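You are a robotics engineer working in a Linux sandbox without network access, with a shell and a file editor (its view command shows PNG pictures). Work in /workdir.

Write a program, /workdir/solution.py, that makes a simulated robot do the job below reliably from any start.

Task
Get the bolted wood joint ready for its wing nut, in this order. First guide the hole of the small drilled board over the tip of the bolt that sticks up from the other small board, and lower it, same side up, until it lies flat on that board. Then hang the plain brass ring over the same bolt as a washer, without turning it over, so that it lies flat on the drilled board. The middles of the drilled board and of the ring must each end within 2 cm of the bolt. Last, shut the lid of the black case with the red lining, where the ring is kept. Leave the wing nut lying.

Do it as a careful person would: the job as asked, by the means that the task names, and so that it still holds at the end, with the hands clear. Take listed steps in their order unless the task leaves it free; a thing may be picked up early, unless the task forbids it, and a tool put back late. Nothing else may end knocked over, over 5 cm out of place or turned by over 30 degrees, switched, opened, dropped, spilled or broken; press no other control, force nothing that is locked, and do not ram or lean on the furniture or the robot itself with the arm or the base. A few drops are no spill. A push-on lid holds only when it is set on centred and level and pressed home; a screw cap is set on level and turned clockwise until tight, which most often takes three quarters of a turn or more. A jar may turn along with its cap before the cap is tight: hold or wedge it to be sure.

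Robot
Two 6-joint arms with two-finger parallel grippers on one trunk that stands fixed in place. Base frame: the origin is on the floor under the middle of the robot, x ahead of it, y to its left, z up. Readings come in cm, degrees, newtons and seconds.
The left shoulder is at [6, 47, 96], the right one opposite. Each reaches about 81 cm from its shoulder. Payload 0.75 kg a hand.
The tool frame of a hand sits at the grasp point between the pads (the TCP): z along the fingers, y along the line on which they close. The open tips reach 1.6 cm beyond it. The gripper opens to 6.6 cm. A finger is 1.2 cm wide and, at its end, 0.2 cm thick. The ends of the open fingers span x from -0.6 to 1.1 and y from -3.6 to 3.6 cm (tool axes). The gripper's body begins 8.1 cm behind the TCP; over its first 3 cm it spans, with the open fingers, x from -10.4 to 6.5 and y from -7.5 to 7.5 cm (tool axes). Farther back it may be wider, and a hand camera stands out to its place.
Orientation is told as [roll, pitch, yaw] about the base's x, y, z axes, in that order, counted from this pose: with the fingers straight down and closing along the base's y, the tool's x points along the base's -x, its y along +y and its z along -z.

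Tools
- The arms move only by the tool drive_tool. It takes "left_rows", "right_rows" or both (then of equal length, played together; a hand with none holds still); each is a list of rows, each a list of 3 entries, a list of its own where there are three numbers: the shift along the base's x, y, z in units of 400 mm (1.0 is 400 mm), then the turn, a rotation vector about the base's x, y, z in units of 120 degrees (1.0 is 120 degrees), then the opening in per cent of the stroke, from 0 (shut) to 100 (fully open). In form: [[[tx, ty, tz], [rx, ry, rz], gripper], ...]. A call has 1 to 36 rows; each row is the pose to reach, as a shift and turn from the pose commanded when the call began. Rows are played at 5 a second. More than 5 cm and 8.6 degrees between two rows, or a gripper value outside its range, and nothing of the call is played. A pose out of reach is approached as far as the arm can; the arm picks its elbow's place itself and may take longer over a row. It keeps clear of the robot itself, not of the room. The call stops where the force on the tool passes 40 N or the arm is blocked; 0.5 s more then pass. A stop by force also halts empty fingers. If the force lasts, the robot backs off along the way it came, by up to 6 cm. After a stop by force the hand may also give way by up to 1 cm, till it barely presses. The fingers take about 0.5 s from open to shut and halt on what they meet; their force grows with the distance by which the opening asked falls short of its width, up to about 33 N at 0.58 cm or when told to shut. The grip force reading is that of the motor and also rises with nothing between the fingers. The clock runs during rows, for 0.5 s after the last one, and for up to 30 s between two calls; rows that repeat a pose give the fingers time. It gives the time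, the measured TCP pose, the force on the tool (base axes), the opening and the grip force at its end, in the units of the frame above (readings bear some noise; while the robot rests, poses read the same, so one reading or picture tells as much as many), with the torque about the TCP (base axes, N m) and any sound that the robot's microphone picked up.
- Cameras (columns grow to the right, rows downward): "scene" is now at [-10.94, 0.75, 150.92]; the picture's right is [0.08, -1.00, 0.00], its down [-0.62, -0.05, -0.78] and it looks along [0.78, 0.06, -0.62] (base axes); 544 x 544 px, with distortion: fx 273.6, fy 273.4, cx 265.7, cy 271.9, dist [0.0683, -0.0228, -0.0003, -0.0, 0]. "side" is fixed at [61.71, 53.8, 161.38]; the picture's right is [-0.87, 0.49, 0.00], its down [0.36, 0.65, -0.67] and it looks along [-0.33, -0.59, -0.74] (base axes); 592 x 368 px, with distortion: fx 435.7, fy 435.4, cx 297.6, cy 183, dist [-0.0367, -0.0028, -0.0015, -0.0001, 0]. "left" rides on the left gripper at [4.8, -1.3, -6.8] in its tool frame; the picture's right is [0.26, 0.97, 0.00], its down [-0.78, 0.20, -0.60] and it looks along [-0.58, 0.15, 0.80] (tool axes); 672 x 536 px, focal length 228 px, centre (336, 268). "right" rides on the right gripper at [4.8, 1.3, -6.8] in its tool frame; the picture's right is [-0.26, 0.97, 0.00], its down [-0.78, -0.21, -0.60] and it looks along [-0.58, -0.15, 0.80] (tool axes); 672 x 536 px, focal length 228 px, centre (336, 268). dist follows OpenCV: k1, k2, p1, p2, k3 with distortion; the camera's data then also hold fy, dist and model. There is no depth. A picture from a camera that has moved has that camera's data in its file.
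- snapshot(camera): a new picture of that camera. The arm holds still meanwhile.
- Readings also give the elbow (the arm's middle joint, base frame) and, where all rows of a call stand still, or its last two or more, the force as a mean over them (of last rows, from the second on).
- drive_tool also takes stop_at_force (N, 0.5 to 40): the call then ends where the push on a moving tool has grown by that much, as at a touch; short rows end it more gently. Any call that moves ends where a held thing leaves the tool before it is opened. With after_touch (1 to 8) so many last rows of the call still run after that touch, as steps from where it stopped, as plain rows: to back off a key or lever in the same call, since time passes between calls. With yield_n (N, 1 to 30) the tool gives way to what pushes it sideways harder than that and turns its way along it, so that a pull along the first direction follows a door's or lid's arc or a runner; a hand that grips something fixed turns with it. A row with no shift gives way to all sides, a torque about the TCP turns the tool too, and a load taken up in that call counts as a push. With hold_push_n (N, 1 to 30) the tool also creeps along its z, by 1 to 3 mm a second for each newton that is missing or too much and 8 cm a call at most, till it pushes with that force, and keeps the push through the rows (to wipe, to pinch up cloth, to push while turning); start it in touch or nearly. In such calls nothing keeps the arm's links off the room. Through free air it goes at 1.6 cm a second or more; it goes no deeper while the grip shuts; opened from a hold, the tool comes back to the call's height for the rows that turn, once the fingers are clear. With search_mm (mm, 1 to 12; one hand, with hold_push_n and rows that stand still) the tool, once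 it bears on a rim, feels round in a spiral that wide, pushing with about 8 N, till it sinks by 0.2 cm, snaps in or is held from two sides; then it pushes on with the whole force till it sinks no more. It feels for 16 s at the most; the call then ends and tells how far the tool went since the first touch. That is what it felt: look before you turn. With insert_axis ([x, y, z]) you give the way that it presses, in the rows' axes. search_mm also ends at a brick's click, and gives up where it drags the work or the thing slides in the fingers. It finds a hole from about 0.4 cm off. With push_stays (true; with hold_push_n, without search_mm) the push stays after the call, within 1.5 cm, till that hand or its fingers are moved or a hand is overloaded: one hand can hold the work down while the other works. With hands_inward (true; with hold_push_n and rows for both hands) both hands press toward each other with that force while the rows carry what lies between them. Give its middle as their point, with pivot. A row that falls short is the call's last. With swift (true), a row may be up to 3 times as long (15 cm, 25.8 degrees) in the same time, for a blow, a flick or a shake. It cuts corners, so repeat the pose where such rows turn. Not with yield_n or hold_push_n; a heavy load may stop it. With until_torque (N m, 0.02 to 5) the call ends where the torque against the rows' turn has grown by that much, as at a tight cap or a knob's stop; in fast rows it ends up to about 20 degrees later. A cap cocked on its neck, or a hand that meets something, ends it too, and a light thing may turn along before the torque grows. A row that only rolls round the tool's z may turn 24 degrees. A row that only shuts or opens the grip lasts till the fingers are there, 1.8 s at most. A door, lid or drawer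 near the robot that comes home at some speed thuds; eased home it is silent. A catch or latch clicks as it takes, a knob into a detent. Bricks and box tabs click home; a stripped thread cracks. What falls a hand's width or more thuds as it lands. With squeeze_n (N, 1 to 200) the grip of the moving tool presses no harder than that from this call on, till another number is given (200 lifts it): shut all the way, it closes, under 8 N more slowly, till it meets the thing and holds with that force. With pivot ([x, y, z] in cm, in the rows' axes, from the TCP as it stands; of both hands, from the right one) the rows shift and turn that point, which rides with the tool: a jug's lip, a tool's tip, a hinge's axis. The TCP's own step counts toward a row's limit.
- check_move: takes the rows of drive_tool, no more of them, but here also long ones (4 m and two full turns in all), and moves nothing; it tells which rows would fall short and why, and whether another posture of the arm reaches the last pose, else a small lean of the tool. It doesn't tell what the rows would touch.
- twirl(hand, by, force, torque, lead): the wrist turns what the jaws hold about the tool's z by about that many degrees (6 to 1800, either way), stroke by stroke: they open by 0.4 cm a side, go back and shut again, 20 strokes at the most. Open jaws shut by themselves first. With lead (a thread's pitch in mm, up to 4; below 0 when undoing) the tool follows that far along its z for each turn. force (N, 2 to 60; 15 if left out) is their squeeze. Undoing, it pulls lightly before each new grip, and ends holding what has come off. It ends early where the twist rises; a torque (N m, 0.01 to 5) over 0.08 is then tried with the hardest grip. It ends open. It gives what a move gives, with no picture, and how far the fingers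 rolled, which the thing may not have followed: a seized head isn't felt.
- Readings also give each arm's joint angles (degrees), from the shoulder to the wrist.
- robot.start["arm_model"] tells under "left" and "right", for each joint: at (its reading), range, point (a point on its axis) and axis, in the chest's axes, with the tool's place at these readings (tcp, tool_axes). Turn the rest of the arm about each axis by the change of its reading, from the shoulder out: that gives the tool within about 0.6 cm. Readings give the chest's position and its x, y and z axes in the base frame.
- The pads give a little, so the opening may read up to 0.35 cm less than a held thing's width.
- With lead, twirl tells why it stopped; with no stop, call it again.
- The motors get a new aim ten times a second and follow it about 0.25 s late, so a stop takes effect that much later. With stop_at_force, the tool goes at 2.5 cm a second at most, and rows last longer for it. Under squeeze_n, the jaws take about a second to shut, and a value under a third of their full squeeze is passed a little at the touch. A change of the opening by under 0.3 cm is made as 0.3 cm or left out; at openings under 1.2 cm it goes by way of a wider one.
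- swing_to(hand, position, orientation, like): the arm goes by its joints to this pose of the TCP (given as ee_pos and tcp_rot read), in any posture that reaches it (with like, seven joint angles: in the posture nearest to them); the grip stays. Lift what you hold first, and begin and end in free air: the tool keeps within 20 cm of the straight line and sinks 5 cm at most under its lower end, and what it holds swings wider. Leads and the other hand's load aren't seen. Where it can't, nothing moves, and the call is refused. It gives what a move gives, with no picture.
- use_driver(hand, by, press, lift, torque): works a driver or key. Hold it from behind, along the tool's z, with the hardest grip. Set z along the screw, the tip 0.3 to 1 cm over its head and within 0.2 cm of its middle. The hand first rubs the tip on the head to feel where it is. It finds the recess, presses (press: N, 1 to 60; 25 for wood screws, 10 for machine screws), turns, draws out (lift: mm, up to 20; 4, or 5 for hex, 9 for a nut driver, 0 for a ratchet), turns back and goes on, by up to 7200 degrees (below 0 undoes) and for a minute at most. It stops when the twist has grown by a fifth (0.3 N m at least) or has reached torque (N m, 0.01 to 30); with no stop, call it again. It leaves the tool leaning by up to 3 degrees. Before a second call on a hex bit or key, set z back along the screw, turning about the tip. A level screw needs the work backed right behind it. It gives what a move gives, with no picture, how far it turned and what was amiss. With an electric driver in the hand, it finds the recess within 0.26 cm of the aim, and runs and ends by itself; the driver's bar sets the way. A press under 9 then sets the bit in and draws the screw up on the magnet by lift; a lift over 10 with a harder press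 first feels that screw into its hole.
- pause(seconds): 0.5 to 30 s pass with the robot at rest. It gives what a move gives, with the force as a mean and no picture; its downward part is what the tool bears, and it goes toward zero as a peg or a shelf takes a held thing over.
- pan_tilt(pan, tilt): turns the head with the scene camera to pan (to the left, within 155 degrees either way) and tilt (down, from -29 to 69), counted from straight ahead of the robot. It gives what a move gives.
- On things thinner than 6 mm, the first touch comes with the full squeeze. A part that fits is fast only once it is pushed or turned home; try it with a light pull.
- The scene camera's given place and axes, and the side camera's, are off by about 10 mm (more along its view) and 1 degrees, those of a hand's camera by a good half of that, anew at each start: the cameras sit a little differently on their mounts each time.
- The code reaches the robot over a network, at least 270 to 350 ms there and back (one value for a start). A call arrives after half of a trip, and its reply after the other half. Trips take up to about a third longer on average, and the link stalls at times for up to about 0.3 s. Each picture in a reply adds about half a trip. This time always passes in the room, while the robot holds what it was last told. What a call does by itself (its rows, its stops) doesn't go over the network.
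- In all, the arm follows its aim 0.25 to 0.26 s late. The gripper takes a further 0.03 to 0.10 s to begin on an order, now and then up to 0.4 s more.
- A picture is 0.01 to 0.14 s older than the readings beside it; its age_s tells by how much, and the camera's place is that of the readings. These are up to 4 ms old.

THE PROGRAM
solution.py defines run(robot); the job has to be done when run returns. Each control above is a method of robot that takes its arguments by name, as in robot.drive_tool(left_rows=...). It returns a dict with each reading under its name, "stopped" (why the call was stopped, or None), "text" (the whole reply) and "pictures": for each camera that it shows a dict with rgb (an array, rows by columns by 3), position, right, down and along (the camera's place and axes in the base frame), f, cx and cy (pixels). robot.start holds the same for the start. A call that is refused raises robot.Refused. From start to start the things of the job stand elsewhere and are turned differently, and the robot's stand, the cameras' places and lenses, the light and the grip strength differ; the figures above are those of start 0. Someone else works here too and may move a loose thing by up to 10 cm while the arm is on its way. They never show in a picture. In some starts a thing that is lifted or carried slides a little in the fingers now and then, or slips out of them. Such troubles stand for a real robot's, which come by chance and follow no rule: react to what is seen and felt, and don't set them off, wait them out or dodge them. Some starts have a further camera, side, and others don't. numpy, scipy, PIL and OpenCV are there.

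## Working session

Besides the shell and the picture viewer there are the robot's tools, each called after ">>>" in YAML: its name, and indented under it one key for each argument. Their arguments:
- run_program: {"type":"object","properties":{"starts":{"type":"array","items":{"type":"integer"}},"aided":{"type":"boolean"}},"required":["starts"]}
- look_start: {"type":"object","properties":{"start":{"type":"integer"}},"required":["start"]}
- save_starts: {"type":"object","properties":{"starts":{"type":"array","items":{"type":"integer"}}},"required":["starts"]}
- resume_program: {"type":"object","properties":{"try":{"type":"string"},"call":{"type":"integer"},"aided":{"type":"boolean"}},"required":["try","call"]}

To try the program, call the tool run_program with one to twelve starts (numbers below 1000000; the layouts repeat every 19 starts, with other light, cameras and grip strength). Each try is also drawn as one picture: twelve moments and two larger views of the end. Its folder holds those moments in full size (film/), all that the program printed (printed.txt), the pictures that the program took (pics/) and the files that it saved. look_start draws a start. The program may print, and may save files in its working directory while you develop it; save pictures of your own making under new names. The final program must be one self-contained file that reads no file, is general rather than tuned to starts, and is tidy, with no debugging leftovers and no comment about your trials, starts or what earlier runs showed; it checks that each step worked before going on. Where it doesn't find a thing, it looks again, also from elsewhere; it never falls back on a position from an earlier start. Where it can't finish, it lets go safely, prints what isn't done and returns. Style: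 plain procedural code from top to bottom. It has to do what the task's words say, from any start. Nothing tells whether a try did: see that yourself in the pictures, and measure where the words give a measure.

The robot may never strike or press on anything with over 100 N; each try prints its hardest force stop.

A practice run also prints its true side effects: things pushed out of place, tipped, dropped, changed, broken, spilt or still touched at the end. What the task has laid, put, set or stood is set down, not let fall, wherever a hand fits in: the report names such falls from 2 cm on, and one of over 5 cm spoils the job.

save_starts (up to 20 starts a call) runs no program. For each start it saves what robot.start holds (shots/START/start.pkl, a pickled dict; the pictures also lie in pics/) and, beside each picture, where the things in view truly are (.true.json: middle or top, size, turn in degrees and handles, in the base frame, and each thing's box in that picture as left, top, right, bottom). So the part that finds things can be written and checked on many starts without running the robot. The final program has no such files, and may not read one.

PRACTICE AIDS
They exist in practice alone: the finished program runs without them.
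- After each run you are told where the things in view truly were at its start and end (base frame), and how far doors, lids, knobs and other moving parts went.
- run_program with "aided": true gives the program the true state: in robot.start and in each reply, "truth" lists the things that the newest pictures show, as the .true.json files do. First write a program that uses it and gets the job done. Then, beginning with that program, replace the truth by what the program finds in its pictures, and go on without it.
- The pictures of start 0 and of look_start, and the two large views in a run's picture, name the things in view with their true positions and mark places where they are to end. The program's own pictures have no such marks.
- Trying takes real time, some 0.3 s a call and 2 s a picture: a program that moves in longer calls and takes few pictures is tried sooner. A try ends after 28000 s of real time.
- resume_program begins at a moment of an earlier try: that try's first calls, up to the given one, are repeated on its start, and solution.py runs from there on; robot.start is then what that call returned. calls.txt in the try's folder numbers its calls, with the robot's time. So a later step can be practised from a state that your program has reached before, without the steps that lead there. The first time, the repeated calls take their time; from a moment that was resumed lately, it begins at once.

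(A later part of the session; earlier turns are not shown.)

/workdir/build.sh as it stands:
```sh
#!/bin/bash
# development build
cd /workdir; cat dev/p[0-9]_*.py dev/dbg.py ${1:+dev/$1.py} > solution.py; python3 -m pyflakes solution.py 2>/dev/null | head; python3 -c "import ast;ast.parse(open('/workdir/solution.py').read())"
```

>>> run_program:
  starts: [0,5,8,10,13]
  aided: true

```text
start 0: the program ran to its end; ended at 220 s after 142 calls; force stops 0; side effects: none; picture: runs/030_start0/film.png
truly, at the start (base frame, cm): drilled board middle [39.1, 24.4, 80.9], turned -90.0 degrees; board with bolt middle [44.4, 6.4, 83.1], turned 22.0 degrees; brass ring middle [37.9, -10.3, 85.4], turned -90.0 degrees; red-lined case lid middle [52.7, -15.4, 92.2], turned to 104.0 degrees (shut 0.0, open 104.0); cleaner spray trigger middle [41.7, -30.1, 102.6], turned to -0.0 degrees (shut 0.0, open 22.0); buffing pad middle [37.9, -10.3, 82.9], turned -90.0 degrees; weed control spray trigger middle [50.9, -29.5, 102.6], turned to -0.0 degrees (shut 0.0, open 22.0); cleaner spray bottle middle [39.3, -32.8, 93.5], turned -132.0 degrees; red-lined case middle [42.0, -14.8, 82.5], turned -93.0 degrees; coiled black cable middle [43.8, -18.4, 81.6]; weed control spray bottle middle [48.5, -32.2, 93.5], turned -132.0 degrees; glue bottle cap middle [30.8, -48.3, 91.1], turned -150.0 degrees; wing nut middle [57.0, 13.0, 81.0], turned -90.0 degrees; small screwdriver middle [52.7, 31.2, 82.0], turned -2.0 degrees; glue bottle middle [30.8, -48.3, 86.2], turned -150.0 degrees; smoked plastic case lid middle [69.9, -12.2, 104.3], turned to -0.0 degrees (shut 0.0, open 100.0)
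truly, at the end (base frame, cm): drilled board middle [44.2, 7.4, 82.8], turned -106.0 degrees; board with bolt middle [44.3, 7.4, 83.1], turned 23.0 degrees; brass ring middle [44.2, 7.4, 84.2], turned 171.0 degrees; red-lined case lid middle [52.9, -16.8, 92.2], turned to 104.0 degrees (shut 0.0, open 104.0); wing nut middle [57.0, 13.0, 81.0], turned -90.0 degrees; buffing pad middle [38.0, -12.1, 82.9], turned -89.0 degrees; cleaner spray trigger middle [41.7, -30.1, 102.6], turned to -0.0 degrees (shut 0.0, open 22.0); small screwdriver middle [52.7, 31.2, 82.0], turned -2.0 degrees; pliers handle middle [48.7, 33.6, 80.4], turned to 0.0 degrees (shut 0.0, open 30.0); red-lined case middle [42.2, -16.5, 82.5], turned -92.0 degrees; bent chrome tube middle [57.7, 30.3, 81.1], turned -106.0 degrees; pliers middle [48.5, 35.5, 80.4], turned -12.0 degrees; coiled black cable middle [44.1, -20.1, 81.6]; weed control spray trigger middle [50.9, -29.5, 102.6], turned to -0.0 degrees (shut 0.0, open 22.0); glue bottle cap middle [30.8, -48.3, 91.1], turned -150.0 degrees; cleaner spray bottle middle [39.3, -32.8, 93.5], turned -132.0 degrees
truly, parts that move: red-lined case lid turns from 0 (shut) to 104 (open) degrees: 104 at the start, 104 to 104 on the way, 104 at the end; cleaner spray trigger turns from 0 (shut) to 22 (open) degrees: -0 at the start, -0 to -0 on the way, -0 at the end; weed control spray trigger turns from 0 (shut) to 22 (open) degrees: -0 at the start, -0 to -0 on the way, -0 at the end; smoked plastic case lid turns from 0 (shut) to 100 (open) degrees: -0 at the start, -0 to -0 on the way, -0 at the end; pliers handle turns from 0 (shut) to 30 (open) degrees: 0 at the start, 0 to 0 on the way, 0 at the end; parts organiser lid turns from 0 (shut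) to 92 (open) degrees: -0 at the start, -0 to -0 on the way, -0 at the end
hang_ring: the thing slipped out of the fingers
check_ring: the ring is not round the bolt
hang_ring: something is in the hand's way
check_ring: the ring is not round the bolt
True

start 5: the program ran to its end; ended at 318 s after 226 calls; force stops 1, the hardest at 40 N; side effects: brass ring was dropped, not set down; picture: runs/030_start5/film.png
truly, at the start (base frame, cm): drilled board middle [35.3, 15.3, 80.9], turned -90.0 degrees; board with bolt middle [34.0, -1.9, 83.1], turned 5.0 degrees; brass ring middle [32.9, -15.3, 85.4], turned -90.0 degrees; red-lined case lid middle [47.7, -20.4, 92.2], turned to 104.0 degrees (shut 0.0, open 104.0); cleaner spray trigger middle [36.7, -35.1, 102.6], turned to -0.0 degrees (shut 0.0, open 22.0); weed control spray trigger middle [45.9, -34.5, 102.6], turned to -0.0 degrees (shut 0.0, open 22.0); cleaner spray bottle middle [34.3, -37.8, 93.5], turned -132.0 degrees; weed control spray bottle middle [43.5, -37.2, 93.5], turned -132.0 degrees; buffing pad middle [32.9, -15.3, 82.9], turned -90.0 degrees; coiled black cable middle [38.8, -23.4, 81.6]; red-lined case middle [37.0, -19.8, 82.5], turned -93.0 degrees; smoked plastic case lid middle [64.9, -17.2, 104.3], turned to -0.0 degrees (shut 0.0, open 100.0); smoked plastic case middle [65.0, -17.2, 101.0], turned -90.0 degrees; glue bottle cap middle [26.1, -53.3, 91.1], turned -152.0 degrees; clear storage box lid middle [68.5, -21.5, 99.0], turned to -0.0 degrees (shut 0.0, open 100.0); tape roll middle [65.5, -27.5, 90.2], turned -90.0 degrees
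truly, at the end (base frame, cm): drilled board middle [33.4, -0.1, 82.8], turned -96.0 degrees; board with bolt middle [33.4, -0.2, 83.1], turned 6.0 degrees; brass ring middle [33.3, -6.9, 80.4], turned 38.0 degrees; red-lined case lid middle [48.3, -21.2, 92.2], turned to 104.0 degrees (shut 0.0, open 104.0); cleaner spray trigger middle [36.7, -35.1, 102.6], turned to -0.0 degrees (shut 0.0, open 22.0); buffing pad middle [33.1, -17.2, 82.9], turned -86.0 degrees; wing nut middle [52.0, 8.0, 81.0], turned -90.0 degrees; weed control spray trigger middle [45.9, -34.5, 102.6], turned to -0.0 degrees (shut 0.0, open 22.0); small screwdriver middle [47.7, 26.2, 82.0], turned -2.0 degrees; red-lined case middle [37.6, -21.4, 82.5], turned -89.0 degrees; cleaner spray bottle middle [34.3, -37.8, 93.5], turned -132.0 degrees; pliers handle middle [43.7, 28.6, 80.4], turned to 0.0 degrees (shut 0.0, open 30.0); coiled black cable middle [39.6, -24.9, 81.6]; pliers middle [43.5, 30.5, 80.4], turned -12.0 degrees; bent chrome tube middle [52.7, 25.3, 81.1], turned -106.0 degrees; glue bottle cap middle [26.1, -53.3, 91.1], turned -152.0 degrees
truly, parts that move: red-lined case lid turns from 0 (shut) to 104 (open) degrees: 104 at the start, 104 to 104 on the way, 104 at the end; cleaner spray trigger turns from 0 (shut) to 22 (open) degrees: -0 at the start, -0 to -0 on the way, -0 at the end; weed control spray trigger turns from 0 (shut) to 22 (open) degrees: -0 at the start, -0 to -0 on the way, -0 at the end; smoked plastic case lid turns from 0 (shut) to 100 (open) degrees: -0 at the start, -0 to -0 on the way, -0 at the end; clear storage box lid turns from 0 (shut) to 100 (open) degrees: -0 at the start, -0 to -0 on the way, -0 at the end; pliers handle turns from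 0 (shut) to 30 (open) degrees: 0 at the start, 0 to 0 on the way, 0 at the end; oilstone box lid turns from 0 (shut) to 108 (open) degrees: 108 at the start, 108 to 108 on the way, 108 at the end; parts organiser lid turns from 0 (shut) to 92 (open) degrees: -0 at the start, -0 to -0 on the way, -0 at the end
hang_ring: the thing slipped out of the fingers
check_ring: the ring is not round the bolt
hang_ring: something is in the hand's way
check_ring: the ring is not round the bolt
hang_ring: something is in the hand's way
check_ring: the ring is not round the bolt
hang_ring: something is in the hand's way
check_ring: the ring is not round the bolt
hang_ring: something is in the hand's way
check_ring: the ring is not round the bolt
hang_ring: the left hand was stopped: stopped in row 5 (left hand): the force on the tool passed its limit at 40 N (the readings are from after the stop); the commanded pose is now the measured one
check_ring: the ring is not round the bolt
False

start 8: the program ran to its end; ended at 333 s after 220 calls; force stops 1, the hardest at 40 N; side effects: brass ring was dropped, not set down; picture: runs/030_start8/film.png
truly, at the start (base frame, cm): drilled board middle [43.4, 14.2, 80.9], turned -90.0 degrees; board with bolt middle [47.1, 2.7, 83.1], turned 162.0 degrees; brass ring middle [42.9, -10.3, 85.4], turned -90.0 degrees; red-lined case lid middle [57.7, -15.4, 92.2], turned to 104.0 degrees (shut 0.0, open 104.0); cleaner spray trigger middle [46.7, -30.1, 102.6], turned to -0.0 degrees (shut 0.0, open 22.0); weed control spray trigger middle [55.9, -29.5, 102.6], turned to -0.0 degrees (shut 0.0, open 22.0); cleaner spray bottle middle [44.3, -32.8, 93.5], turned -132.0 degrees; weed control spray bottle middle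 [53.5, -32.2, 93.5], turned -132.0 degrees; glue bottle cap middle [35.8, -48.3, 91.1], turned -150.0 degrees; buffing pad middle [42.9, -10.3, 82.9], turned -90.0 degrees; coiled black cable middle [48.8, -18.4, 81.6]; red-lined case middle [47.0, -14.8, 82.5], turned -93.0 degrees; glue bottle middle [35.8, -48.3, 86.2], turned -150.0 degrees; putty tin middle [46.3, -53.5, 90.8], turned -150.0 degrees; steel rod middle [50.3, -56.2, 97.2], turned 2.0 degrees; wax tin middle [45.3, -53.5, 85.0], turned -150.0 degrees
truly, at the end (base frame, cm): drilled board middle [49.3, 0.6, 82.8], turned -103.0 degrees; board with bolt middle [49.4, 0.7, 83.1], turned 163.0 degrees; brass ring middle [44.9, -3.3, 80.4], turned 86.0 degrees; red-lined case lid middle [59.1, -17.5, 92.2], turned to 104.0 degrees (shut 0.0, open 104.0); buffing pad middle [44.2, -12.8, 82.9], turned -88.0 degrees; wing nut middle [62.0, 13.0, 81.0], turned -90.0 degrees; red-lined case middle [48.4, -17.3, 82.5], turned -91.0 degrees; cleaner spray trigger middle [46.7, -30.1, 102.6], turned to -0.0 degrees (shut 0.0, open 22.0); small screwdriver middle [57.7, 31.2, 82.0], turned -2.0 degrees; pliers handle middle [53.7, 33.6, 80.4], turned to 0.0 degrees (shut 0.0, open 30.0); coiled black cable middle [50.3, -20.9, 81.6]; bent chrome tube middle [62.6, 30.3, 81.1], turned -106.0 degrees; pliers middle [53.5, 35.5, 80.4], turned -12.0 degrees; glue bottle cap middle [35.8, -48.3, 91.1], turned -150.0 degrees; cleaner spray bottle middle [44.3, -32.8, 93.5], turned -132.0 degrees; weed control spray trigger middle [56.1, -29.9, 102.6], turned to -0.0 degrees (shut 0.0, open 22.0)
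truly, parts that move: red-lined case lid turns from 0 (shut) to 104 (open) degrees: 104 at the start, 104 to 104 on the way, 104 at the end; cleaner spray trigger turns from 0 (shut) to 22 (open) degrees: -0 at the start, -0 to -0 on the way, -0 at the end; weed control spray trigger turns from 0 (shut) to 22 (open) degrees: -0 at the start, -0 to -0 on the way, -0 at the end; pliers handle turns from 0 (shut) to 30 (open) degrees: 0 at the start, 0 to 0 on the way, 0 at the end; parts organiser lid turns from 0 (shut) to 92 (open) degrees: -0 at the start, -0 to -0 on the way, -0 at the end; smoked plastic case lid turns from 0 (shut) to 100 (open) degrees: -0 at the start, -0 to -0 on the way, -0 at the end
hang_ring: the thing slipped out of the fingers
check_ring: the ring is not round the bolt
hang_ring: something is in the hand's way
check_ring: the ring is not round the bolt
hang_ring: something is in the hand's way
check_ring: the ring is not round the bolt
hang_ring: the left hand was stopped: stopped in row 5 (left hand): the force on the tool passed its limit at 40 N (the readings are from after the stop); the commanded pose is now the measured one
check_ring: the ring is not round the bolt
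hang_ring: something is in the hand's way
check_ring: the ring is not round the bolt
hang_ring: something is in the hand's way
check_ring: the ring is not round the bolt
False

start 10: the program ran to its end; ended at 230 s after 141 calls; force stops 0; side effects: none; picture: runs/030_start10/film.png
truly, at the start (base frame, cm): drilled board middle [44.2, 18.6, 80.9], turned -90.0 degrees; board with bolt middle [47.0, 3.2, 83.1], turned -7.0 degrees; brass ring middle [42.9, -15.3, 85.4], turned -90.0 degrees; red-lined case lid middle [57.7, -20.4, 92.2], turned to 104.0 degrees (shut 0.0, open 104.0); cleaner spray trigger middle [46.7, -35.1, 102.6], turned to -0.0 degrees (shut 0.0, open 22.0); weed control spray trigger middle [55.9, -34.5, 102.6], turned to -0.0 degrees (shut 0.0, open 22.0); cleaner spray bottle middle [44.3, -37.8, 93.5], turned -132.0 degrees; buffing pad middle [42.9, -15.3, 82.9], turned -90.0 degrees; weed control spray bottle middle [53.5, -37.2, 93.5], turned -132.0 degrees; red-lined case middle [47.0, -19.8, 82.5], turned -93.0 degrees; coiled black cable middle [48.8, -23.4, 81.6]; glue bottle cap middle [35.8, -53.3, 91.1], turned -150.0 degrees; glue bottle middle [35.8, -53.3, 86.2], turned -150.0 degrees; putty tin middle [46.3, -58.5, 90.8], turned -150.0 degrees; smoked plastic case lid middle [74.9, -17.1, 104.3], turned to -0.0 degrees (shut 0.0, open 100.0); steel rod middle [50.3, -61.2, 97.2], turned 2.0 degrees
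truly, at the end (base frame, cm): drilled board middle [47.3, 4.3, 82.8], turned -109.0 degrees; board with bolt middle [47.2, 4.3, 83.1], turned -7.0 degrees; brass ring middle [47.3, 3.9, 84.2], turned -93.0 degrees; red-lined case lid middle [57.7, -20.4, 92.2], turned to 104.0 degrees (shut 0.0, open 104.0); wing nut middle [62.0, 8.0, 81.0], turned -90.0 degrees; buffing pad middle [42.9, -15.3, 82.9], turned -90.0 degrees; small screwdriver middle [57.7, 26.2, 82.0], turned -2.0 degrees; pliers handle middle [53.7, 28.6, 80.4], turned to 0.0 degrees (shut 0.0, open 30.0); red-lined case middle [47.0, -19.8, 82.5], turned -93.0 degrees; cleaner spray trigger middle [46.7, -35.1, 102.6], turned to -0.0 degrees (shut 0.0, open 22.0); pliers middle [53.5, 30.5, 80.4], turned -12.0 degrees; bent chrome tube middle [62.6, 25.3, 81.1], turned -106.0 degrees; coiled black cable middle [48.8, -23.4, 81.6]; cleaner spray bottle middle [44.3, -37.8, 93.5], turned -132.0 degrees; glue bottle cap middle [35.8, -53.3, 91.1], turned -150.0 degrees; weed control spray trigger middle [55.9, -34.5, 102.6], turned to -0.0 degrees (shut 0.0, open 22.0)
truly, parts that move: red-lined case lid turns from 0 (shut) to 104 (open) degrees: 104 at the start, 104 to 104 on the way, 104 at the end; cleaner spray trigger turns from 0 (shut) to 22 (open) degrees: -0 at the start, -0 to -0 on the way, -0 at the end; weed control spray trigger turns from 0 (shut) to 22 (open) degrees: -0 at the start, -0 to -0 on the way, -0 at the end; smoked plastic case lid turns from 0 (shut) to 100 (open) degrees: -0 at the start, -0 to -0 on the way, -0 at the end; pliers handle turns from 0 (shut) to 30 (open) degrees: 0 at the start, 0 to 0 on the way, 0 at the end; parts organiser lid turns from 0 (shut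) to 92 (open) degrees: -0 at the start, -0 to -0 on the way, -0 at the end
hang_ring: the thing slipped out of the fingers
check_ring: the ring is not round the bolt
hang_ring: something is in the hand's way
check_ring: the ring is not round the bolt
True

start 13: the program ran to its end; ended at 442 s after 282 calls; force stops 0; side effects: none; picture: runs/030_start13/film.png
truly, at the start (base frame, cm): drilled board middle [39.1, 20.9, 80.9], turned -90.0 degrees; board with bolt middle [45.7, 10.2, 83.1], turned -33.0 degrees; brass ring middle [37.9, -10.3, 85.4], turned -90.0 degrees; red-lined case lid middle [52.7, -15.4, 92.2], turned to 104.0 degrees (shut 0.0, open 104.0); cleaner spray trigger middle [41.7, -30.1, 102.6], turned to -0.0 degrees (shut 0.0, open 22.0); weed control spray trigger middle [50.9, -29.5, 102.6], turned to -0.0 degrees (shut 0.0, open 22.0); cleaner spray bottle middle [39.3, -32.8, 93.5], turned -132.0 degrees; buffing pad middle [37.9, -10.3, 82.9], turned -90.0 degrees; weed control spray bottle middle [48.5, -32.2, 93.5], turned -132.0 degrees; red-lined case middle [42.0, -14.8, 82.5], turned -93.0 degrees; coiled black cable middle [43.8, -18.4, 81.6]; glue bottle cap middle [30.8, -48.3, 91.1], turned -150.0 degrees; glue bottle middle [30.8, -48.3, 86.2], turned -150.0 degrees; smoked plastic case lid middle [69.9, -12.1, 104.3], turned to -0.0 degrees (shut 0.0, open 100.0); smoked plastic case middle [70.0, -12.1, 101.0], turned -90.0 degrees; wing nut middle [57.0, 13.0, 81.0], turned -90.0 degrees
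truly, at the end (base frame, cm): drilled board middle [45.8, 10.1, 82.8], turned -107.0 degrees; board with bolt middle [45.8, 10.2, 83.1], turned -33.0 degrees; brass ring middle [40.4, -8.0, 82.9], turned 75.0 degrees; red-lined case lid middle [52.7, -15.4, 92.2], turned to 104.0 degrees (shut 0.0, open 104.0); wing nut middle [57.0, 13.0, 81.0], turned -90.0 degrees; small screwdriver middle [52.7, 31.2, 82.0], turned -2.0 degrees; cleaner spray trigger middle [41.7, -30.1, 102.6], turned to -0.0 degrees (shut 0.0, open 22.0); pliers handle middle [48.7, 33.6, 80.4], turned to 0.0 degrees (shut 0.0, open 30.0); 30 mm bolt middle [59.6, 3.0, 80.9], turned -75.0 degrees; pliers middle [48.5, 35.5, 80.4], turned -12.0 degrees; buffing pad middle [38.0, -10.3, 82.9], turned -89.0 degrees; bent chrome tube middle [57.6, 30.3, 81.1], turned -106.0 degrees; 30 mm bolt middle [63.3, 3.1, 80.9], turned -115.0 degrees; cleaner spray bottle middle [39.3, -32.8, 93.5], turned -132.0 degrees; weed control spray trigger middle [50.9, -29.5, 102.6], turned to -0.0 degrees (shut 0.0, open 22.0); glue bottle cap middle [30.8, -48.3, 91.1], turned -150.0 degrees
truly, parts that move: red-lined case lid turns from 0 (shut) to 104 (open) degrees: 104 at the start, 104 to 104 on the way, 104 at the end; cleaner spray trigger turns from 0 (shut) to 22 (open) degrees: -0 at the start, -0 to -0 on the way, -0 at the end; weed control spray trigger turns from 0 (shut) to 22 (open) degrees: -0 at the start, -0 to -0 on the way, -0 at the end; smoked plastic case lid turns from 0 (shut) to 100 (open) degrees: -0 at the start, -0 to -0 on the way, -0 at the end; pliers handle turns from 0 (shut) to 30 (open) degrees: 0 at the start, 0 to 0 on the way, 0 at the end; parts organiser lid turns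 from 0 (shut) to 92 (open) degrees: -0 at the start, -0 to -0 on the way, -0 at the end
hang_ring: the thing slipped out of the fingers
check_ring: the ring is not round the bolt
hang_ring: the ring was not found
check_ring: the ring is not round the bolt
hang_ring: the ring was not found
check_ring: the ring is not round the bolt
hang_ring: the ring was not found
check_ring: the ring is not round the bolt
hang_ring: the ring was not found
check_ring: the ring is not round the bolt
hang_ring: the hand could not close in
check_ring: the ring is not round the bolt
False
```

```bash
cd /workdir && for s in 0 10 13; do grep END runs/030_start$s/log.txt | cut -c28-150; done; ./build.sh exp11
```

```text
'centre': [44.2, 7.4, 84.2], 'size': [5.5, 5.6, 1.1], 'yaw': 171.0, 'tilt': 180, 'foot_top_z': [83.6, 84.8]}
'centre': [47.3, 3.9, 84.2], 'size': [5.5, 5.6, 1.1], 'yaw': -93.0, 'tilt': 0, 'foot_top_z': [83.6, 84.8]}
'centre': [40.4, -8.0, 82.9], 'size': [5.5, 5.6, 1.1], 'yaw': 75.0, 'tilt': 104, 'foot_top_z': [79.5, 86.2]}
```

>>> run_program:
  starts: [0,1,2,3,4,5,7,8]
  aided: true

```text
start 0: the program ran to its end; ended at 125 s after 83 calls; force stops 0; side effects: none; picture: runs/031_start0/film.png
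truly, at the start (base frame, cm): drilled board middle [39.1, 24.4, 80.9], turned -90.0 degrees; board with bolt middle [44.4, 6.4, 83.1], turned 22.0 degrees; brass ring middle [37.9, -10.3, 85.4], turned -90.0 degrees; red-lined case lid middle [52.7, -15.4, 92.2], turned to 104.0 degrees (shut 0.0, open 104.0); cleaner spray trigger middle [41.7, -30.1, 102.6], turned to -0.0 degrees (shut 0.0, open 22.0); buffing pad middle [37.9, -10.3, 82.9], turned -90.0 degrees; weed control spray trigger middle [50.9, -29.5, 102.6], turned to -0.0 degrees (shut 0.0, open 22.0); cleaner spray bottle middle [39.3, -32.8, 93.5], turned -132.0 degrees; red-lined case middle [42.0, -14.8, 82.5], turned -93.0 degrees; coiled black cable middle [43.8, -18.4, 81.6]; weed control spray bottle middle [48.5, -32.2, 93.5], turned -132.0 degrees; glue bottle cap middle [30.8, -48.3, 91.1], turned -150.0 degrees; wing nut middle [57.0, 13.0, 81.0], turned -90.0 degrees; small screwdriver middle [52.7, 31.2, 82.0], turned -2.0 degrees; glue bottle middle [30.8, -48.3, 86.2], turned -150.0 degrees; smoked plastic case lid middle [69.9, -12.2, 104.3], turned to -0.0 degrees (shut 0.0, open 100.0)
truly, at the end (base frame, cm): drilled board middle [44.5, 6.5, 82.8], turned -110.0 degrees; board with bolt middle [44.5, 6.6, 83.1], turned 22.0 degrees; brass ring middle [37.9, -10.3, 85.4], turned -90.0 degrees; red-lined case lid middle [52.7, -15.4, 92.2], turned to 104.0 degrees (shut 0.0, open 104.0); wing nut middle [57.0, 13.0, 81.0], turned -90.0 degrees; buffing pad middle [37.9, -10.3, 82.9], turned -90.0 degrees; cleaner spray trigger middle [41.7, -30.1, 102.6], turned to -0.0 degrees (shut 0.0, open 22.0); red-lined case middle [42.0, -14.8, 82.5], turned -93.0 degrees; small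 screwdriver middle [52.7, 31.2, 82.0], turned -2.0 degrees; pliers handle middle [48.7, 33.6, 80.4], turned to 0.0 degrees (shut 0.0, open 30.0); coiled black cable middle [43.8, -18.4, 81.6]; bent chrome tube middle [57.7, 30.3, 81.1], turned -106.0 degrees; cleaner spray bottle middle [39.3, -32.8, 93.5], turned -132.0 degrees; pliers middle [48.5, 35.5, 80.4], turned -12.0 degrees; weed control spray trigger middle [50.9, -29.5, 102.6], turned to -0.0 degrees (shut 0.0, open 22.0); glue bottle cap middle [30.8, -48.3, 91.1], turned -150.0 degrees
truly, parts that move: red-lined case lid turns from 0 (shut) to 104 (open) degrees: 104 at the start, 104 to 104 on the way, 104 at the end; cleaner spray trigger turns from 0 (shut) to 22 (open) degrees: -0 at the start, -0 to -0 on the way, -0 at the end; weed control spray trigger turns from 0 (shut) to 22 (open) degrees: -0 at the start, -0 to -0 on the way, -0 at the end; smoked plastic case lid turns from 0 (shut) to 100 (open) degrees: -0 at the start, -0 to -0 on the way, -0 at the end; pliers handle turns from 0 (shut) to 30 (open) degrees: 0 at the start, 0 to 0 on the way, 0 at the end
mount_board: the thing slipped out of the fingers
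check_board: the drilled board is not on the bolt
True

start 1: the program ran to its end; ended at 217 s after 140 calls; force stops 0; side effects: lap board tipped; lap board was dropped, not set down; picture: runs/031_start1/film.png
truly, at the start (base frame, cm): drilled board middle [44.2, 20.6, 80.9], turned -90.0 degrees; board with bolt middle [49.9, 4.2, 83.1], turned -50.0 degrees; brass ring middle [42.9, -15.3, 85.4], turned -90.0 degrees; red-lined case lid middle [57.7, -20.4, 92.2], turned to 104.0 degrees (shut 0.0, open 104.0); cleaner spray trigger middle [46.7, -35.1, 102.6], turned to -0.0 degrees (shut 0.0, open 22.0); weed control spray trigger middle [55.9, -34.5, 102.6], turned to -0.0 degrees (shut 0.0, open 22.0); cleaner spray bottle middle [44.3, -37.8, 93.5], turned -132.0 degrees; buffing pad middle [42.9, -15.3, 82.9], turned -90.0 degrees; weed control spray bottle middle [53.5, -37.2, 93.5], turned -132.0 degrees; red-lined case middle [47.0, -19.8, 82.5], turned -93.0 degrees; coiled black cable middle [48.8, -23.4, 81.6]; glue bottle cap middle [35.8, -53.3, 91.1], turned -150.0 degrees; glue bottle middle [35.8, -53.3, 86.2], turned -150.0 degrees; putty tin middle [46.3, -58.5, 90.8], turned -150.0 degrees; smoked plastic case lid middle [74.9, -17.1, 104.3], turned to -0.0 degrees (shut 0.0, open 100.0); steel rod middle [50.3, -61.2, 97.2], turned 2.0 degrees
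truly, at the end (base frame, cm): drilled board middle [48.0, -6.0, 80.9], turned 82.0 degrees; board with bolt middle [49.9, 4.2, 83.1], turned -50.0 degrees; brass ring middle [42.9, -15.3, 85.4], turned -90.0 degrees; red-lined case lid middle [57.7, -20.4, 92.2], turned to 104.0 degrees (shut 0.0, open 104.0); buffing pad middle [42.9, -15.3, 82.9], turned -90.0 degrees; red-lined case middle [47.0, -19.8, 82.5], turned -93.0 degrees; wing nut middle [62.0, 8.0, 81.0], turned -90.0 degrees; coiled black cable middle [48.8, -23.4, 81.6]; 40 mm bolt middle [64.7, -11.8, 80.9], turned -75.0 degrees; 40 mm bolt middle [68.1, -11.7, 80.9], turned -115.0 degrees; cleaner spray trigger middle [46.7, -35.1, 102.6], turned to -0.0 degrees (shut 0.0, open 22.0); smoked plastic case middle [75.0, -17.1, 101.0], turned -90.0 degrees; smoked plastic case lid middle [74.9, -17.1, 104.3], turned to -0.0 degrees (shut 0.0, open 100.0); weed control spray trigger middle [55.9, -34.5, 102.6], turned to -0.0 degrees (shut 0.0, open 22.0); parts organiser lid middle [75.3, -16.8, 87.8], turned to -0.0 degrees (shut 0.0, open 92.0); small screwdriver middle [57.7, 26.2, 82.0], turned -2.0 degrees
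truly, parts that move: red-lined case lid turns from 0 (shut) to 104 (open) degrees: 104 at the start, 104 to 104 on the way, 104 at the end; cleaner spray trigger turns from 0 (shut) to 22 (open) degrees: -0 at the start, -0 to -0 on the way, -0 at the end; weed control spray trigger turns from 0 (shut) to 22 (open) degrees: -0 at the start, -0 to -0 on the way, -0 at the end; smoked plastic case lid turns from 0 (shut) to 100 (open) degrees: -0 at the start, -0 to -0 on the way, -0 at the end; pliers handle turns from 0 (shut) to 30 (open) degrees: 0 at the start, 0 to 0 on the way, 0 at the end; oilstone box lid turns from 0 (shut) to 108 (open) degrees: 108 at the start, 108 to 108 on the way, 108 at the end; parts organiser lid turns from 0 (shut) to 92 (open) degrees: -0 at the start, -0 to -0 on the way, -0 at the end; hand drill crank turns from 0 (shut) to 360 (open) degrees: 0 at the start, 0 to 0 on the way, 0 at the end
mount_board: the thing slipped out of the fingers
check_board: the drilled board is not on the bolt
mount_board: the thing slipped out of the fingers
check_board: the drilled board is not on the bolt
mount_board: the left arm does not reach [47.5, -5.8, 94.5]
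check_board: the drilled board is not on the bolt
mount_board: the left arm does not reach [47.6, -5.8, 94.6]
check_board: the drilled board was not found
mount_board: the drilled board was not found
check_board: the drilled board is not on the bolt
mount_board: the left arm does not reach [47.6, -6.2, 86.7]
check_board: the drilled board is not on the bolt
False

start 2: the program ran to its end; ended at 215 s after 143 calls; force stops 0; side effects: none; picture: runs/031_start2/film.png
truly, at the start (base frame, cm): drilled board middle [42.2, 16.3, 80.9], turned -90.0 degrees; board with bolt middle [39.2, 4.8, 83.1], turned 30.0 degrees; brass ring middle [37.9, -15.3, 85.4], turned -90.0 degrees; red-lined case lid middle [52.7, -20.4, 92.2], turned to 104.0 degrees (shut 0.0, open 104.0); cleaner spray trigger middle [41.7, -35.1, 102.6], turned to -0.0 degrees (shut 0.0, open 22.0); weed control spray trigger middle [50.9, -34.5, 102.6], turned to -0.0 degrees (shut 0.0, open 22.0); cleaner spray bottle middle [39.3, -37.8, 93.5], turned -132.0 degrees; weed control spray bottle middle [48.5, -37.2, 93.5], turned -132.0 degrees; buffing pad middle [37.9, -15.3, 82.9], turned -90.0 degrees; coiled black cable middle [43.8, -23.4, 81.6]; red-lined case middle [42.0, -19.8, 82.5], turned -93.0 degrees; glue bottle cap middle [30.8, -53.3, 91.1], turned -150.0 degrees; smoked plastic case lid middle [69.9, -17.1, 104.3], turned to -0.0 degrees (shut 0.0, open 100.0); smoked plastic case middle [70.0, -17.1, 101.0], turned -90.0 degrees; glue bottle middle [30.8, -53.3, 86.2], turned -150.0 degrees; 50 mm bolt middle [59.9, -21.6, 80.9], turned -75.0 degrees
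truly, at the end (base frame, cm): drilled board middle [39.6, 5.2, 82.8], turned 66.0 degrees; board with bolt middle [39.5, 5.3, 83.1], turned 30.0 degrees; brass ring middle [37.9, -15.3, 85.4], turned -90.0 degrees; red-lined case lid middle [52.7, -20.4, 92.2], turned to 104.0 degrees (shut 0.0, open 104.0); buffing pad middle [37.9, -15.3, 82.9], turned -90.0 degrees; wing nut middle [57.0, 8.0, 81.0], turned -90.0 degrees; cleaner spray trigger middle [41.7, -35.1, 102.6], turned to -0.0 degrees (shut 0.0, open 22.0); small screwdriver middle [52.7, 26.2, 82.0], turned -2.0 degrees; pliers handle middle [48.7, 28.6, 80.4], turned to 0.0 degrees (shut 0.0, open 30.0); pliers middle [48.5, 30.5, 80.4], turned -12.0 degrees; red-lined case middle [42.0, -19.8, 82.5], turned -93.0 degrees; bent chrome tube middle [57.6, 25.3, 81.1], turned -106.0 degrees; 30 mm bolt middle [63.3, -1.9, 80.9], turned -115.0 degrees; weed control spray trigger middle [50.9, -34.5, 102.6], turned to -0.0 degrees (shut 0.0, open 22.0); cleaner spray bottle middle [39.3, -37.8, 93.5], turned -132.0 degrees; coiled black cable middle [43.8, -23.4, 81.6]
truly, parts that move: red-lined case lid turns from 0 (shut) to 104 (open) degrees: 104 at the start, 104 to 104 on the way, 104 at the end; cleaner spray trigger turns from 0 (shut) to 22 (open) degrees: -0 at the start, -0 to -0 on the way, -0 at the end; weed control spray trigger turns from 0 (shut) to 22 (open) degrees: -0 at the start, -0 to -0 on the way, -0 at the end; smoked plastic case lid turns from 0 (shut) to 100 (open) degrees: -0 at the start, -0 to -0 on the way, -0 at the end; pliers handle turns from 0 (shut) to 30 (open) degrees: 0 at the start, 0 to 0 on the way, 0 at the end; oilstone box lid turns from 0 (shut) to 108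 (open) degrees: 108 at the start, 108 to 108 on the way, 108 at the end
mount_board: the thing slipped out of the fingers
check_board: the drilled board is not on the bolt
mount_board: the hand could not close in
check_board: the drilled board is not on the bolt
mount_board: the drilled board had fallen on its other face
check_board: the drilled board is not on the bolt
True

start 3: the program ran to its end; ended at 211 s after 141 calls; force stops 0; side effects: none; picture: runs/031_start3/film.png
truly, at the start (base frame, cm): drilled board middle [37.3, 19.0, 80.9], turned -90.0 degrees; board with bolt middle [39.6, 4.6, 83.1], turned -95.0 degrees; brass ring middle [37.9, -15.3, 85.4], turned -90.0 degrees; red-lined case lid middle [52.7, -20.4, 92.2], turned to 104.0 degrees (shut 0.0, open 104.0); cleaner spray trigger middle [41.7, -35.1, 102.6], turned to -0.0 degrees (shut 0.0, open 22.0); weed control spray trigger middle [50.9, -34.5, 102.6], turned to -0.0 degrees (shut 0.0, open 22.0); cleaner spray bottle middle [39.3, -37.8, 93.5], turned -132.0 degrees; buffing pad middle [37.9, -15.3, 82.9], turned -90.0 degrees; weed control spray bottle middle [48.5, -37.2, 93.5], turned -132.0 degrees; red-lined case middle [42.0, -19.8, 82.5], turned -93.0 degrees; coiled black cable middle [43.8, -23.4, 81.6]; glue bottle cap middle [30.8, -53.3, 91.1], turned -150.0 degrees; wing nut middle [57.0, 8.0, 81.0], turned -90.0 degrees; small screwdriver middle [52.7, 26.2, 82.0], turned -2.0 degrees; smoked plastic case lid middle [69.9, -17.2, 104.3], turned to -0.0 degrees (shut 0.0, open 100.0); pliers handle middle [48.7, 28.6, 80.4], turned to 0.0 degrees (shut 0.0, open 30.0)
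truly, at the end (base frame, cm): drilled board middle [40.1, 3.6, 82.8], turned 65.0 degrees; board with bolt middle [40.0, 3.7, 83.1], turned -96.0 degrees; brass ring middle [37.9, -15.3, 85.4], turned -90.0 degrees; red-lined case lid middle [52.7, -20.4, 92.2], turned to 104.0 degrees (shut 0.0, open 104.0); buffing pad middle [37.9, -15.3, 82.9], turned -90.0 degrees; wing nut middle [57.0, 8.0, 81.0], turned -90.0 degrees; cleaner spray trigger middle [41.7, -35.1, 102.6], turned to -0.0 degrees (shut 0.0, open 22.0); small screwdriver middle [52.7, 26.2, 82.0], turned -2.0 degrees; pliers handle middle [48.7, 28.6, 80.4], turned to 0.0 degrees (shut 0.0, open 30.0); red-lined case middle [42.0, -19.8, 82.5], turned -93.0 degrees; pliers middle [48.5, 30.5, 80.4], turned -12.0 degrees; bent chrome tube middle [57.7, 25.3, 81.1], turned -106.0 degrees; coiled black cable middle [43.8, -23.4, 81.6]; weed control spray trigger middle [50.9, -34.5, 102.6], turned to -0.0 degrees (shut 0.0, open 22.0); cleaner spray bottle middle [39.3, -37.8, 93.5], turned -132.0 degrees; glue bottle cap middle [30.8, -53.3, 91.1], turned -150.0 degrees
truly, parts that move: red-lined case lid turns from 0 (shut) to 104 (open) degrees: 104 at the start, 104 to 104 on the way, 104 at the end; cleaner spray trigger turns from 0 (shut) to 22 (open) degrees: -0 at the start, -0 to -0 on the way, -0 at the end; weed control spray trigger turns from 0 (shut) to 22 (open) degrees: -0 at the start, -0 to -0 on the way, -0 at the end; smoked plastic case lid turns from 0 (shut) to 100 (open) degrees: -0 at the start, -0 to -0 on the way, -0 at the end; pliers handle turns from 0 (shut) to 30 (open) degrees: 0 at the start, 0 to 0 on the way, 0 at the end; oilstone box lid turns from 0 (shut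) to 108 (open) degrees: 108 at the start, 108 to 108 on the way, 108 at the end
mount_board: the thing slipped out of the fingers
check_board: the drilled board is not on the bolt
mount_board: something is in the hand's way
check_board: the drilled board is not on the bolt
mount_board: the thing slipped out of the fingers
check_board: the drilled board is not on the bolt
mount_board: the drilled board had fallen on its other face
check_board: the drilled board is not on the bolt
True

start 4: the program ran to its end; ended at 130 s after 88 calls; force stops 0; side effects: none; picture: runs/031_start4/film.png
truly, at the start (base frame, cm): drilled board middle [41.4, 21.0, 80.9], turned -90.0 degrees; board with bolt middle [39.1, 6.2, 83.1], turned -84.0 degrees; brass ring middle [37.9, -15.3, 85.4], turned -90.0 degrees; red-lined case lid middle [52.7, -20.4, 92.2], turned to 104.0 degrees (shut 0.0, open 104.0); cleaner spray trigger middle [41.7, -35.1, 102.6], turned to -0.0 degrees (shut 0.0, open 22.0); weed control spray trigger middle [50.9, -34.5, 102.6], turned to -0.0 degrees (shut 0.0, open 22.0); cleaner spray bottle middle [39.3, -37.8, 93.5], turned -132.0 degrees; weed control spray bottle middle [48.5, -37.2, 93.5], turned -132.0 degrees; buffing pad middle [37.9, -15.3, 82.9], turned -90.0 degrees; coiled black cable middle [43.8, -23.4, 81.6]; red-lined case middle [42.0, -19.8, 82.5], turned -93.0 degrees; glue bottle cap middle [30.8, -53.3, 91.1], turned -150.0 degrees; smoked plastic case lid middle [69.9, -17.1, 104.3], turned to -0.0 degrees (shut 0.0, open 100.0); glue bottle middle [30.8, -53.3, 86.2], turned -150.0 degrees; smoked plastic case middle [70.0, -17.1, 101.0], turned -90.0 degrees; putty tin middle [41.3, -58.5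, 90.8], turned -150.0 degrees
truly, at the end (base frame, cm): drilled board middle [39.3, 6.3, 82.8], turned -114.0 degrees; board with bolt middle [39.2, 6.3, 83.1], turned -85.0 degrees; brass ring middle [37.9, -15.3, 85.4], turned -90.0 degrees; red-lined case lid middle [52.7, -20.4, 92.2], turned to 104.0 degrees (shut 0.0, open 104.0); cleaner spray trigger middle [41.7, -35.1, 102.6], turned to -0.0 degrees (shut 0.0, open 22.0); small screwdriver middle [52.7, 26.2, 82.0], turned -2.0 degrees; wing nut middle [57.0, 8.0, 81.0], turned -90.0 degrees; buffing pad middle [37.9, -15.3, 82.9], turned -90.0 degrees; pliers handle middle [48.7, 28.6, 80.4], turned to 0.0 degrees (shut 0.0, open 30.0); bent chrome tube middle [57.6, 25.3, 81.1], turned -106.0 degrees; red-lined case middle [42.0, -19.8, 82.5], turned -93.0 degrees; weed control spray trigger middle [50.9, -34.5, 102.6], turned to -0.0 degrees (shut 0.0, open 22.0); cleaner spray bottle middle [39.3, -37.8, 93.5], turned -132.0 degrees; coiled black cable middle [43.8, -23.4, 81.6]; glue bottle cap middle [30.8, -53.3, 91.1], turned -150.0 degrees; weed control spray bottle middle [48.5, -37.2, 93.5], turned -132.0 degrees
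truly, parts that move: red-lined case lid turns from 0 (shut) to 104 (open) degrees: 104 at the start, 104 to 104 on the way, 104 at the end; cleaner spray trigger turns from 0 (shut) to 22 (open) degrees: -0 at the start, -0 to -0 on the way, -0 at the end; weed control spray trigger turns from 0 (shut) to 22 (open) degrees: -0 at the start, -0 to -0 on the way, -0 at the end; smoked plastic case lid turns from 0 (shut) to 100 (open) degrees: -0 at the start, -0 to -0 on the way, -0 at the end; pliers handle turns from 0 (shut) to 30 (open) degrees: 0 at the start, 0 to 0 on the way, 0 at the end; oilstone box lid turns from 0 (shut) to 108 (open) degrees: 108 at the start, 108 to 108 on the way, 108 at the end; parts organiser lid turns from 0 (shut) to 92 (open) degrees: -0 at the start, -0 to -0 on the way, -0 at the end
mount_board: the thing slipped out of the fingers
check_board: the drilled board is not on the bolt
True

start 5: the program ran to its end; ended at 124 s after 81 calls; force stops 0; side effects: none; picture: runs/031_start5/film.png
truly, at the start (base frame, cm): drilled board middle [35.3, 15.3, 80.9], turned -90.0 degrees; board with bolt middle [34.0, -1.9, 83.1], turned 5.0 degrees; brass ring middle [32.9, -15.3, 85.4], turned -90.0 degrees; red-lined case lid middle [47.7, -20.4, 92.2], turned to 104.0 degrees (shut 0.0, open 104.0); cleaner spray trigger middle [36.7, -35.1, 102.6], turned to -0.0 degrees (shut 0.0, open 22.0); weed control spray trigger middle [45.9, -34.5, 102.6], turned to -0.0 degrees (shut 0.0, open 22.0); cleaner spray bottle middle [34.3, -37.8, 93.5], turned -132.0 degrees; weed control spray bottle middle [43.5, -37.2, 93.5], turned -132.0 degrees; buffing pad middle [32.9, -15.3, 82.9], turned -90.0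 degrees; coiled black cable middle [38.8, -23.4, 81.6]; red-lined case middle [37.0, -19.8, 82.5], turned -93.0 degrees; smoked plastic case lid middle [64.9, -17.2, 104.3], turned to -0.0 degrees (shut 0.0, open 100.0); smoked plastic case middle [65.0, -17.2, 101.0], turned -90.0 degrees; glue bottle cap middle [26.1, -53.3, 91.1], turned -152.0 degrees; clear storage box lid middle [68.5, -21.5, 99.0], turned to -0.0 degrees (shut 0.0, open 100.0); tape roll middle [65.5, -27.5, 90.2], turned -90.0 degrees
truly, at the end (base frame, cm): drilled board middle [34.0, -1.9, 82.8], turned -105.0 degrees; board with bolt middle [34.0, -1.9, 83.1], turned 5.0 degrees; brass ring middle [32.9, -15.3, 85.4], turned -90.0 degrees; red-lined case lid middle [47.7, -20.4, 92.2], turned to 104.0 degrees (shut 0.0, open 104.0); buffing pad middle [32.9, -15.3, 82.9], turned -90.0 degrees; cleaner spray trigger middle [36.7, -35.1, 102.6], turned to -0.0 degrees (shut 0.0, open 22.0); red-lined case middle [37.0, -19.8, 82.5], turned -93.0 degrees; wing nut middle [52.0, 8.0, 81.0], turned -90.0 degrees; weed control spray trigger middle [45.9, -34.5, 102.6], turned to -0.0 degrees (shut 0.0, open 22.0); coiled black cable middle [38.8, -23.4, 81.6]; cleaner spray bottle middle [34.3, -37.8, 93.5], turned -132.0 degrees; small screwdriver middle [47.7, 26.2, 82.0], turned -2.0 degrees; pliers handle middle [43.7, 28.6, 80.4], turned to 0.0 degrees (shut 0.0, open 30.0); glue bottle cap middle [26.1, -53.3, 91.1], turned -152.0 degrees; bent chrome tube middle [52.7, 25.3, 81.1], turned -106.0 degrees; pliers middle [43.5, 30.5, 80.4], turned -12.0 degrees
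truly, parts that move: red-lined case lid turns from 0 (shut) to 104 (open) degrees: 104 at the start, 104 to 104 on the way, 104 at the end; cleaner spray trigger turns from 0 (shut) to 22 (open) degrees: -0 at the start, -0 to -0 on the way, -0 at the end; weed control spray trigger turns from 0 (shut) to 22 (open) degrees: -0 at the start, -0 to -0 on the way, -0 at the end; smoked plastic case lid turns from 0 (shut) to 100 (open) degrees: -0 at the start, -0 to -0 on the way, -0 at the end; clear storage box lid turns from 0 (shut) to 100 (open) degrees: -0 at the start, -0 to -0 on the way, -0 at the end; pliers handle turns from 0 (shut) to 30 (open) degrees: 0 at the start, 0 to 0 on the way, 0 at the end; oilstone box lid turns from 0 (shut) to 108 (open) degrees: 108 at the start, 108 to 108 on the way, 108 at the end; parts organiser lid turns from 0 (shut) to 92 (open) degrees: -0 at the start, -0 to -0 on the way, -0 at the end
mount_board: the thing slipped out of the fingers
check_board: the drilled board is not on the bolt
True

start 7: the program ran to its end; ended at 191 s after 111 calls; force stops 0; side effects: none; picture: runs/031_start7/film.png
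truly, at the start (base frame, cm): drilled board middle [39.6, 23.1, 80.9], turned -90.0 degrees; board with bolt middle [44.6, 13.0, 83.1], turned -173.0 degrees; brass ring middle [37.9, -10.3, 85.4], turned -90.0 degrees; red-lined case lid middle [52.7, -15.4, 92.2], turned to 104.0 degrees (shut 0.0, open 104.0); cleaner spray trigger middle [41.7, -30.1, 102.6], turned to -0.0 degrees (shut 0.0, open 22.0); weed control spray trigger middle [50.9, -29.5, 102.6], turned to -0.0 degrees (shut 0.0, open 22.0); cleaner spray bottle middle [39.3, -32.8, 93.5], turned -132.0 degrees; buffing pad middle [37.9, -10.3, 82.9], turned -90.0 degrees; weed control spray bottle middle [48.5, -32.2, 93.5], turned -132.0 degrees; red-lined case middle [42.0, -14.8, 82.5], turned -93.0 degrees; coiled black cable middle [43.8, -18.4, 81.6]; glue bottle cap middle [30.8, -48.3, 91.1], turned -150.0 degrees; glue bottle middle [30.8, -48.3, 86.2], turned -150.0 degrees; smoked plastic case lid middle [69.9, -12.1, 104.3], turned to -0.0 degrees (shut 0.0, open 100.0); smoked plastic case middle [70.0, -12.1, 101.0], turned -90.0 degrees; wing nut middle [57.0, 13.0, 81.0], turned -90.0 degrees
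truly, at the end (base frame, cm): drilled board middle [44.7, 12.9, 82.8], turned 75.0 degrees; board with bolt middle [44.6, 13.0, 83.1], turned -174.0 degrees; brass ring middle [37.9, -10.3, 85.4], turned -90.0 degrees; red-lined case lid middle [52.7, -15.4, 92.2], turned to 104.0 degrees (shut 0.0, open 104.0); wing nut middle [57.0, 13.0, 81.0], turned -90.0 degrees; small screwdriver middle [52.7, 31.2, 82.0], turned -2.0 degrees; cleaner spray trigger middle [41.7, -30.1, 102.6], turned to -0.0 degrees (shut 0.0, open 22.0); pliers handle middle [48.7, 33.6, 80.4], turned to 0.0 degrees (shut 0.0, open 30.0); pliers middle [48.5, 35.5, 80.4], turned -12.0 degrees; bent chrome tube middle [57.6, 30.3, 81.1], turned -106.0 degrees; buffing pad middle [37.9, -10.3, 82.9], turned -90.0 degrees; cleaner spray bottle middle [39.3, -32.8, 93.5], turned -132.0 degrees; weed control spray trigger middle [50.9, -29.5, 102.6], turned to -0.0 degrees (shut 0.0, open 22.0); glue bottle cap middle [30.8, -48.3, 91.1], turned -150.0 degrees; red-lined case middle [42.0, -14.8, 82.5], turned -93.0 degrees; coiled black cable middle [43.8, -18.4, 81.6]
truly, parts that move: red-lined case lid turns from 0 (shut) to 104 (open) degrees: 104 at the start, 104 to 104 on the way, 104 at the end; cleaner spray trigger turns from 0 (shut) to 22 (open) degrees: -0 at the start, -0 to -0 on the way, -0 at the end; weed control spray trigger turns from 0 (shut) to 22 (open) degrees: -0 at the start, -0 to -0 on the way, -0 at the end; smoked plastic case lid turns from 0 (shut) to 100 (open) degrees: -0 at the start, -0 to -0 on the way, -0 at the end; pliers handle turns from 0 (shut) to 30 (open) degrees: 0 at the start, 0 to 0 on the way, 0 at the end; oilstone box lid turns from 0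 (shut) to 108 (open) degrees: 108 at the start, 108 to 108 on the way, 108 at the end
mount_board: the thing slipped out of the fingers
check_board: the drilled board is not on the bolt
mount_board: the drilled board had fallen on its other face
check_board: the drilled board is not on the bolt
True

start 8: the program ran to its end; ended at 547 s after 325 calls; force stops 0; side effects: lap board tipped; lap board was dropped, not set down; picture: runs/031_start8/film.png
truly, at the start (base frame, cm): drilled board middle [43.4, 14.2, 80.9], turned -90.0 degrees; board with bolt middle [47.1, 2.7, 83.1], turned 162.0 degrees; brass ring middle [42.9, -10.3, 85.4], turned -90.0 degrees; red-lined case lid middle [57.7, -15.4, 92.2], turned to 104.0 degrees (shut 0.0, open 104.0); cleaner spray trigger middle [46.7, -30.1, 102.6], turned to -0.0 degrees (shut 0.0, open 22.0); weed control spray trigger middle [55.9, -29.5, 102.6], turned to -0.0 degrees (shut 0.0, open 22.0); cleaner spray bottle middle [44.3, -32.8, 93.5], turned -132.0 degrees; weed control spray bottle middle [53.5, -32.2, 93.5], turned -132.0 degrees; glue bottle cap middle [35.8, -48.3, 91.1], turned -150.0 degrees; buffing pad middle [42.9, -10.3, 82.9], turned -90.0 degrees; coiled black cable middle [48.8, -18.4, 81.6]; red-lined case middle [47.0, -14.8, 82.5], turned -93.0 degrees; glue bottle middle [35.8, -48.3, 86.2], turned -150.0 degrees; putty tin middle [46.3, -53.5, 90.8], turned -150.0 degrees; steel rod middle [50.3, -56.2, 97.2], turned 2.0 degrees; wax tin middle [45.3, -53.5, 85.0], turned -150.0 degrees
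truly, at the end (base frame, cm): drilled board middle [47.6, 10.3, 82.5], turned 79.0 degrees; board with bolt middle [47.1, 2.7, 83.1], turned 162.0 degrees; brass ring middle [42.9, -10.3, 85.4], turned -90.0 degrees; red-lined case lid middle [57.7, -15.4, 92.2], turned to 104.0 degrees (shut 0.0, open 104.0); buffing pad middle [42.9, -10.3, 82.9], turned -90.0 degrees; wing nut middle [62.0, 13.0, 81.0], turned -90.0 degrees; 30 mm bolt middle [64.6, 3.0, 80.9], turned -75.0 degrees; red-lined case middle [47.0, -14.8, 82.5], turned -93.0 degrees; cleaner spray trigger middle [46.7, -30.1, 102.6], turned to -0.0 degrees (shut 0.0, open 22.0); 40 mm bolt middle [64.7, -6.8, 80.9], turned -75.0 degrees; 30 mm bolt middle [68.3, 3.1, 80.9], turned -115.0 degrees; coiled black cable middle [48.8, -18.4, 81.6]; 40 mm bolt middle [68.1, -6.7, 80.9], turned -115.0 degrees; small screwdriver middle [57.7, 31.2, 82.0], turned -2.0 degrees; smoked plastic case middle [75.0, -12.1, 101.0], turned -90.0 degrees; glue bottle cap middle [35.8, -48.3, 91.1], turned -150.0 degrees
truly, parts that move: red-lined case lid turns from 0 (shut) to 104 (open) degrees: 104 at the start, 104 to 104 on the way, 104 at the end; cleaner spray trigger turns from 0 (shut) to 22 (open) degrees: -0 at the start, -0 to -0 on the way, -0 at the end; weed control spray trigger turns from 0 (shut) to 22 (open) degrees: -0 at the start, -0 to -0 on the way, -0 at the end; pliers handle turns from 0 (shut) to 30 (open) degrees: 0 at the start, 0 to 0 on the way, 0 at the end; parts organiser lid turns from 0 (shut) to 92 (open) degrees: -0 at the start, -0 to -0 on the way, -0 at the end; smoked plastic case lid turns from 0 (shut) to 100 (open) degrees: -0 at the start, -0 to -0 on the way, -0 at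 the end
mount_board: the thing slipped out of the fingers
check_board: the drilled board was not found
mount_board: the drilled board was not found
check_board: the drilled board was not found
mount_board: the drilled board was not found
check_board: the drilled board was not found
mount_board: the drilled board was not found
check_board: the drilled board was not found
mount_board: the drilled board was not found
check_board: the drilled board was not found
mount_board: the drilled board was not found
check_board: the drilled board was not found
False
```

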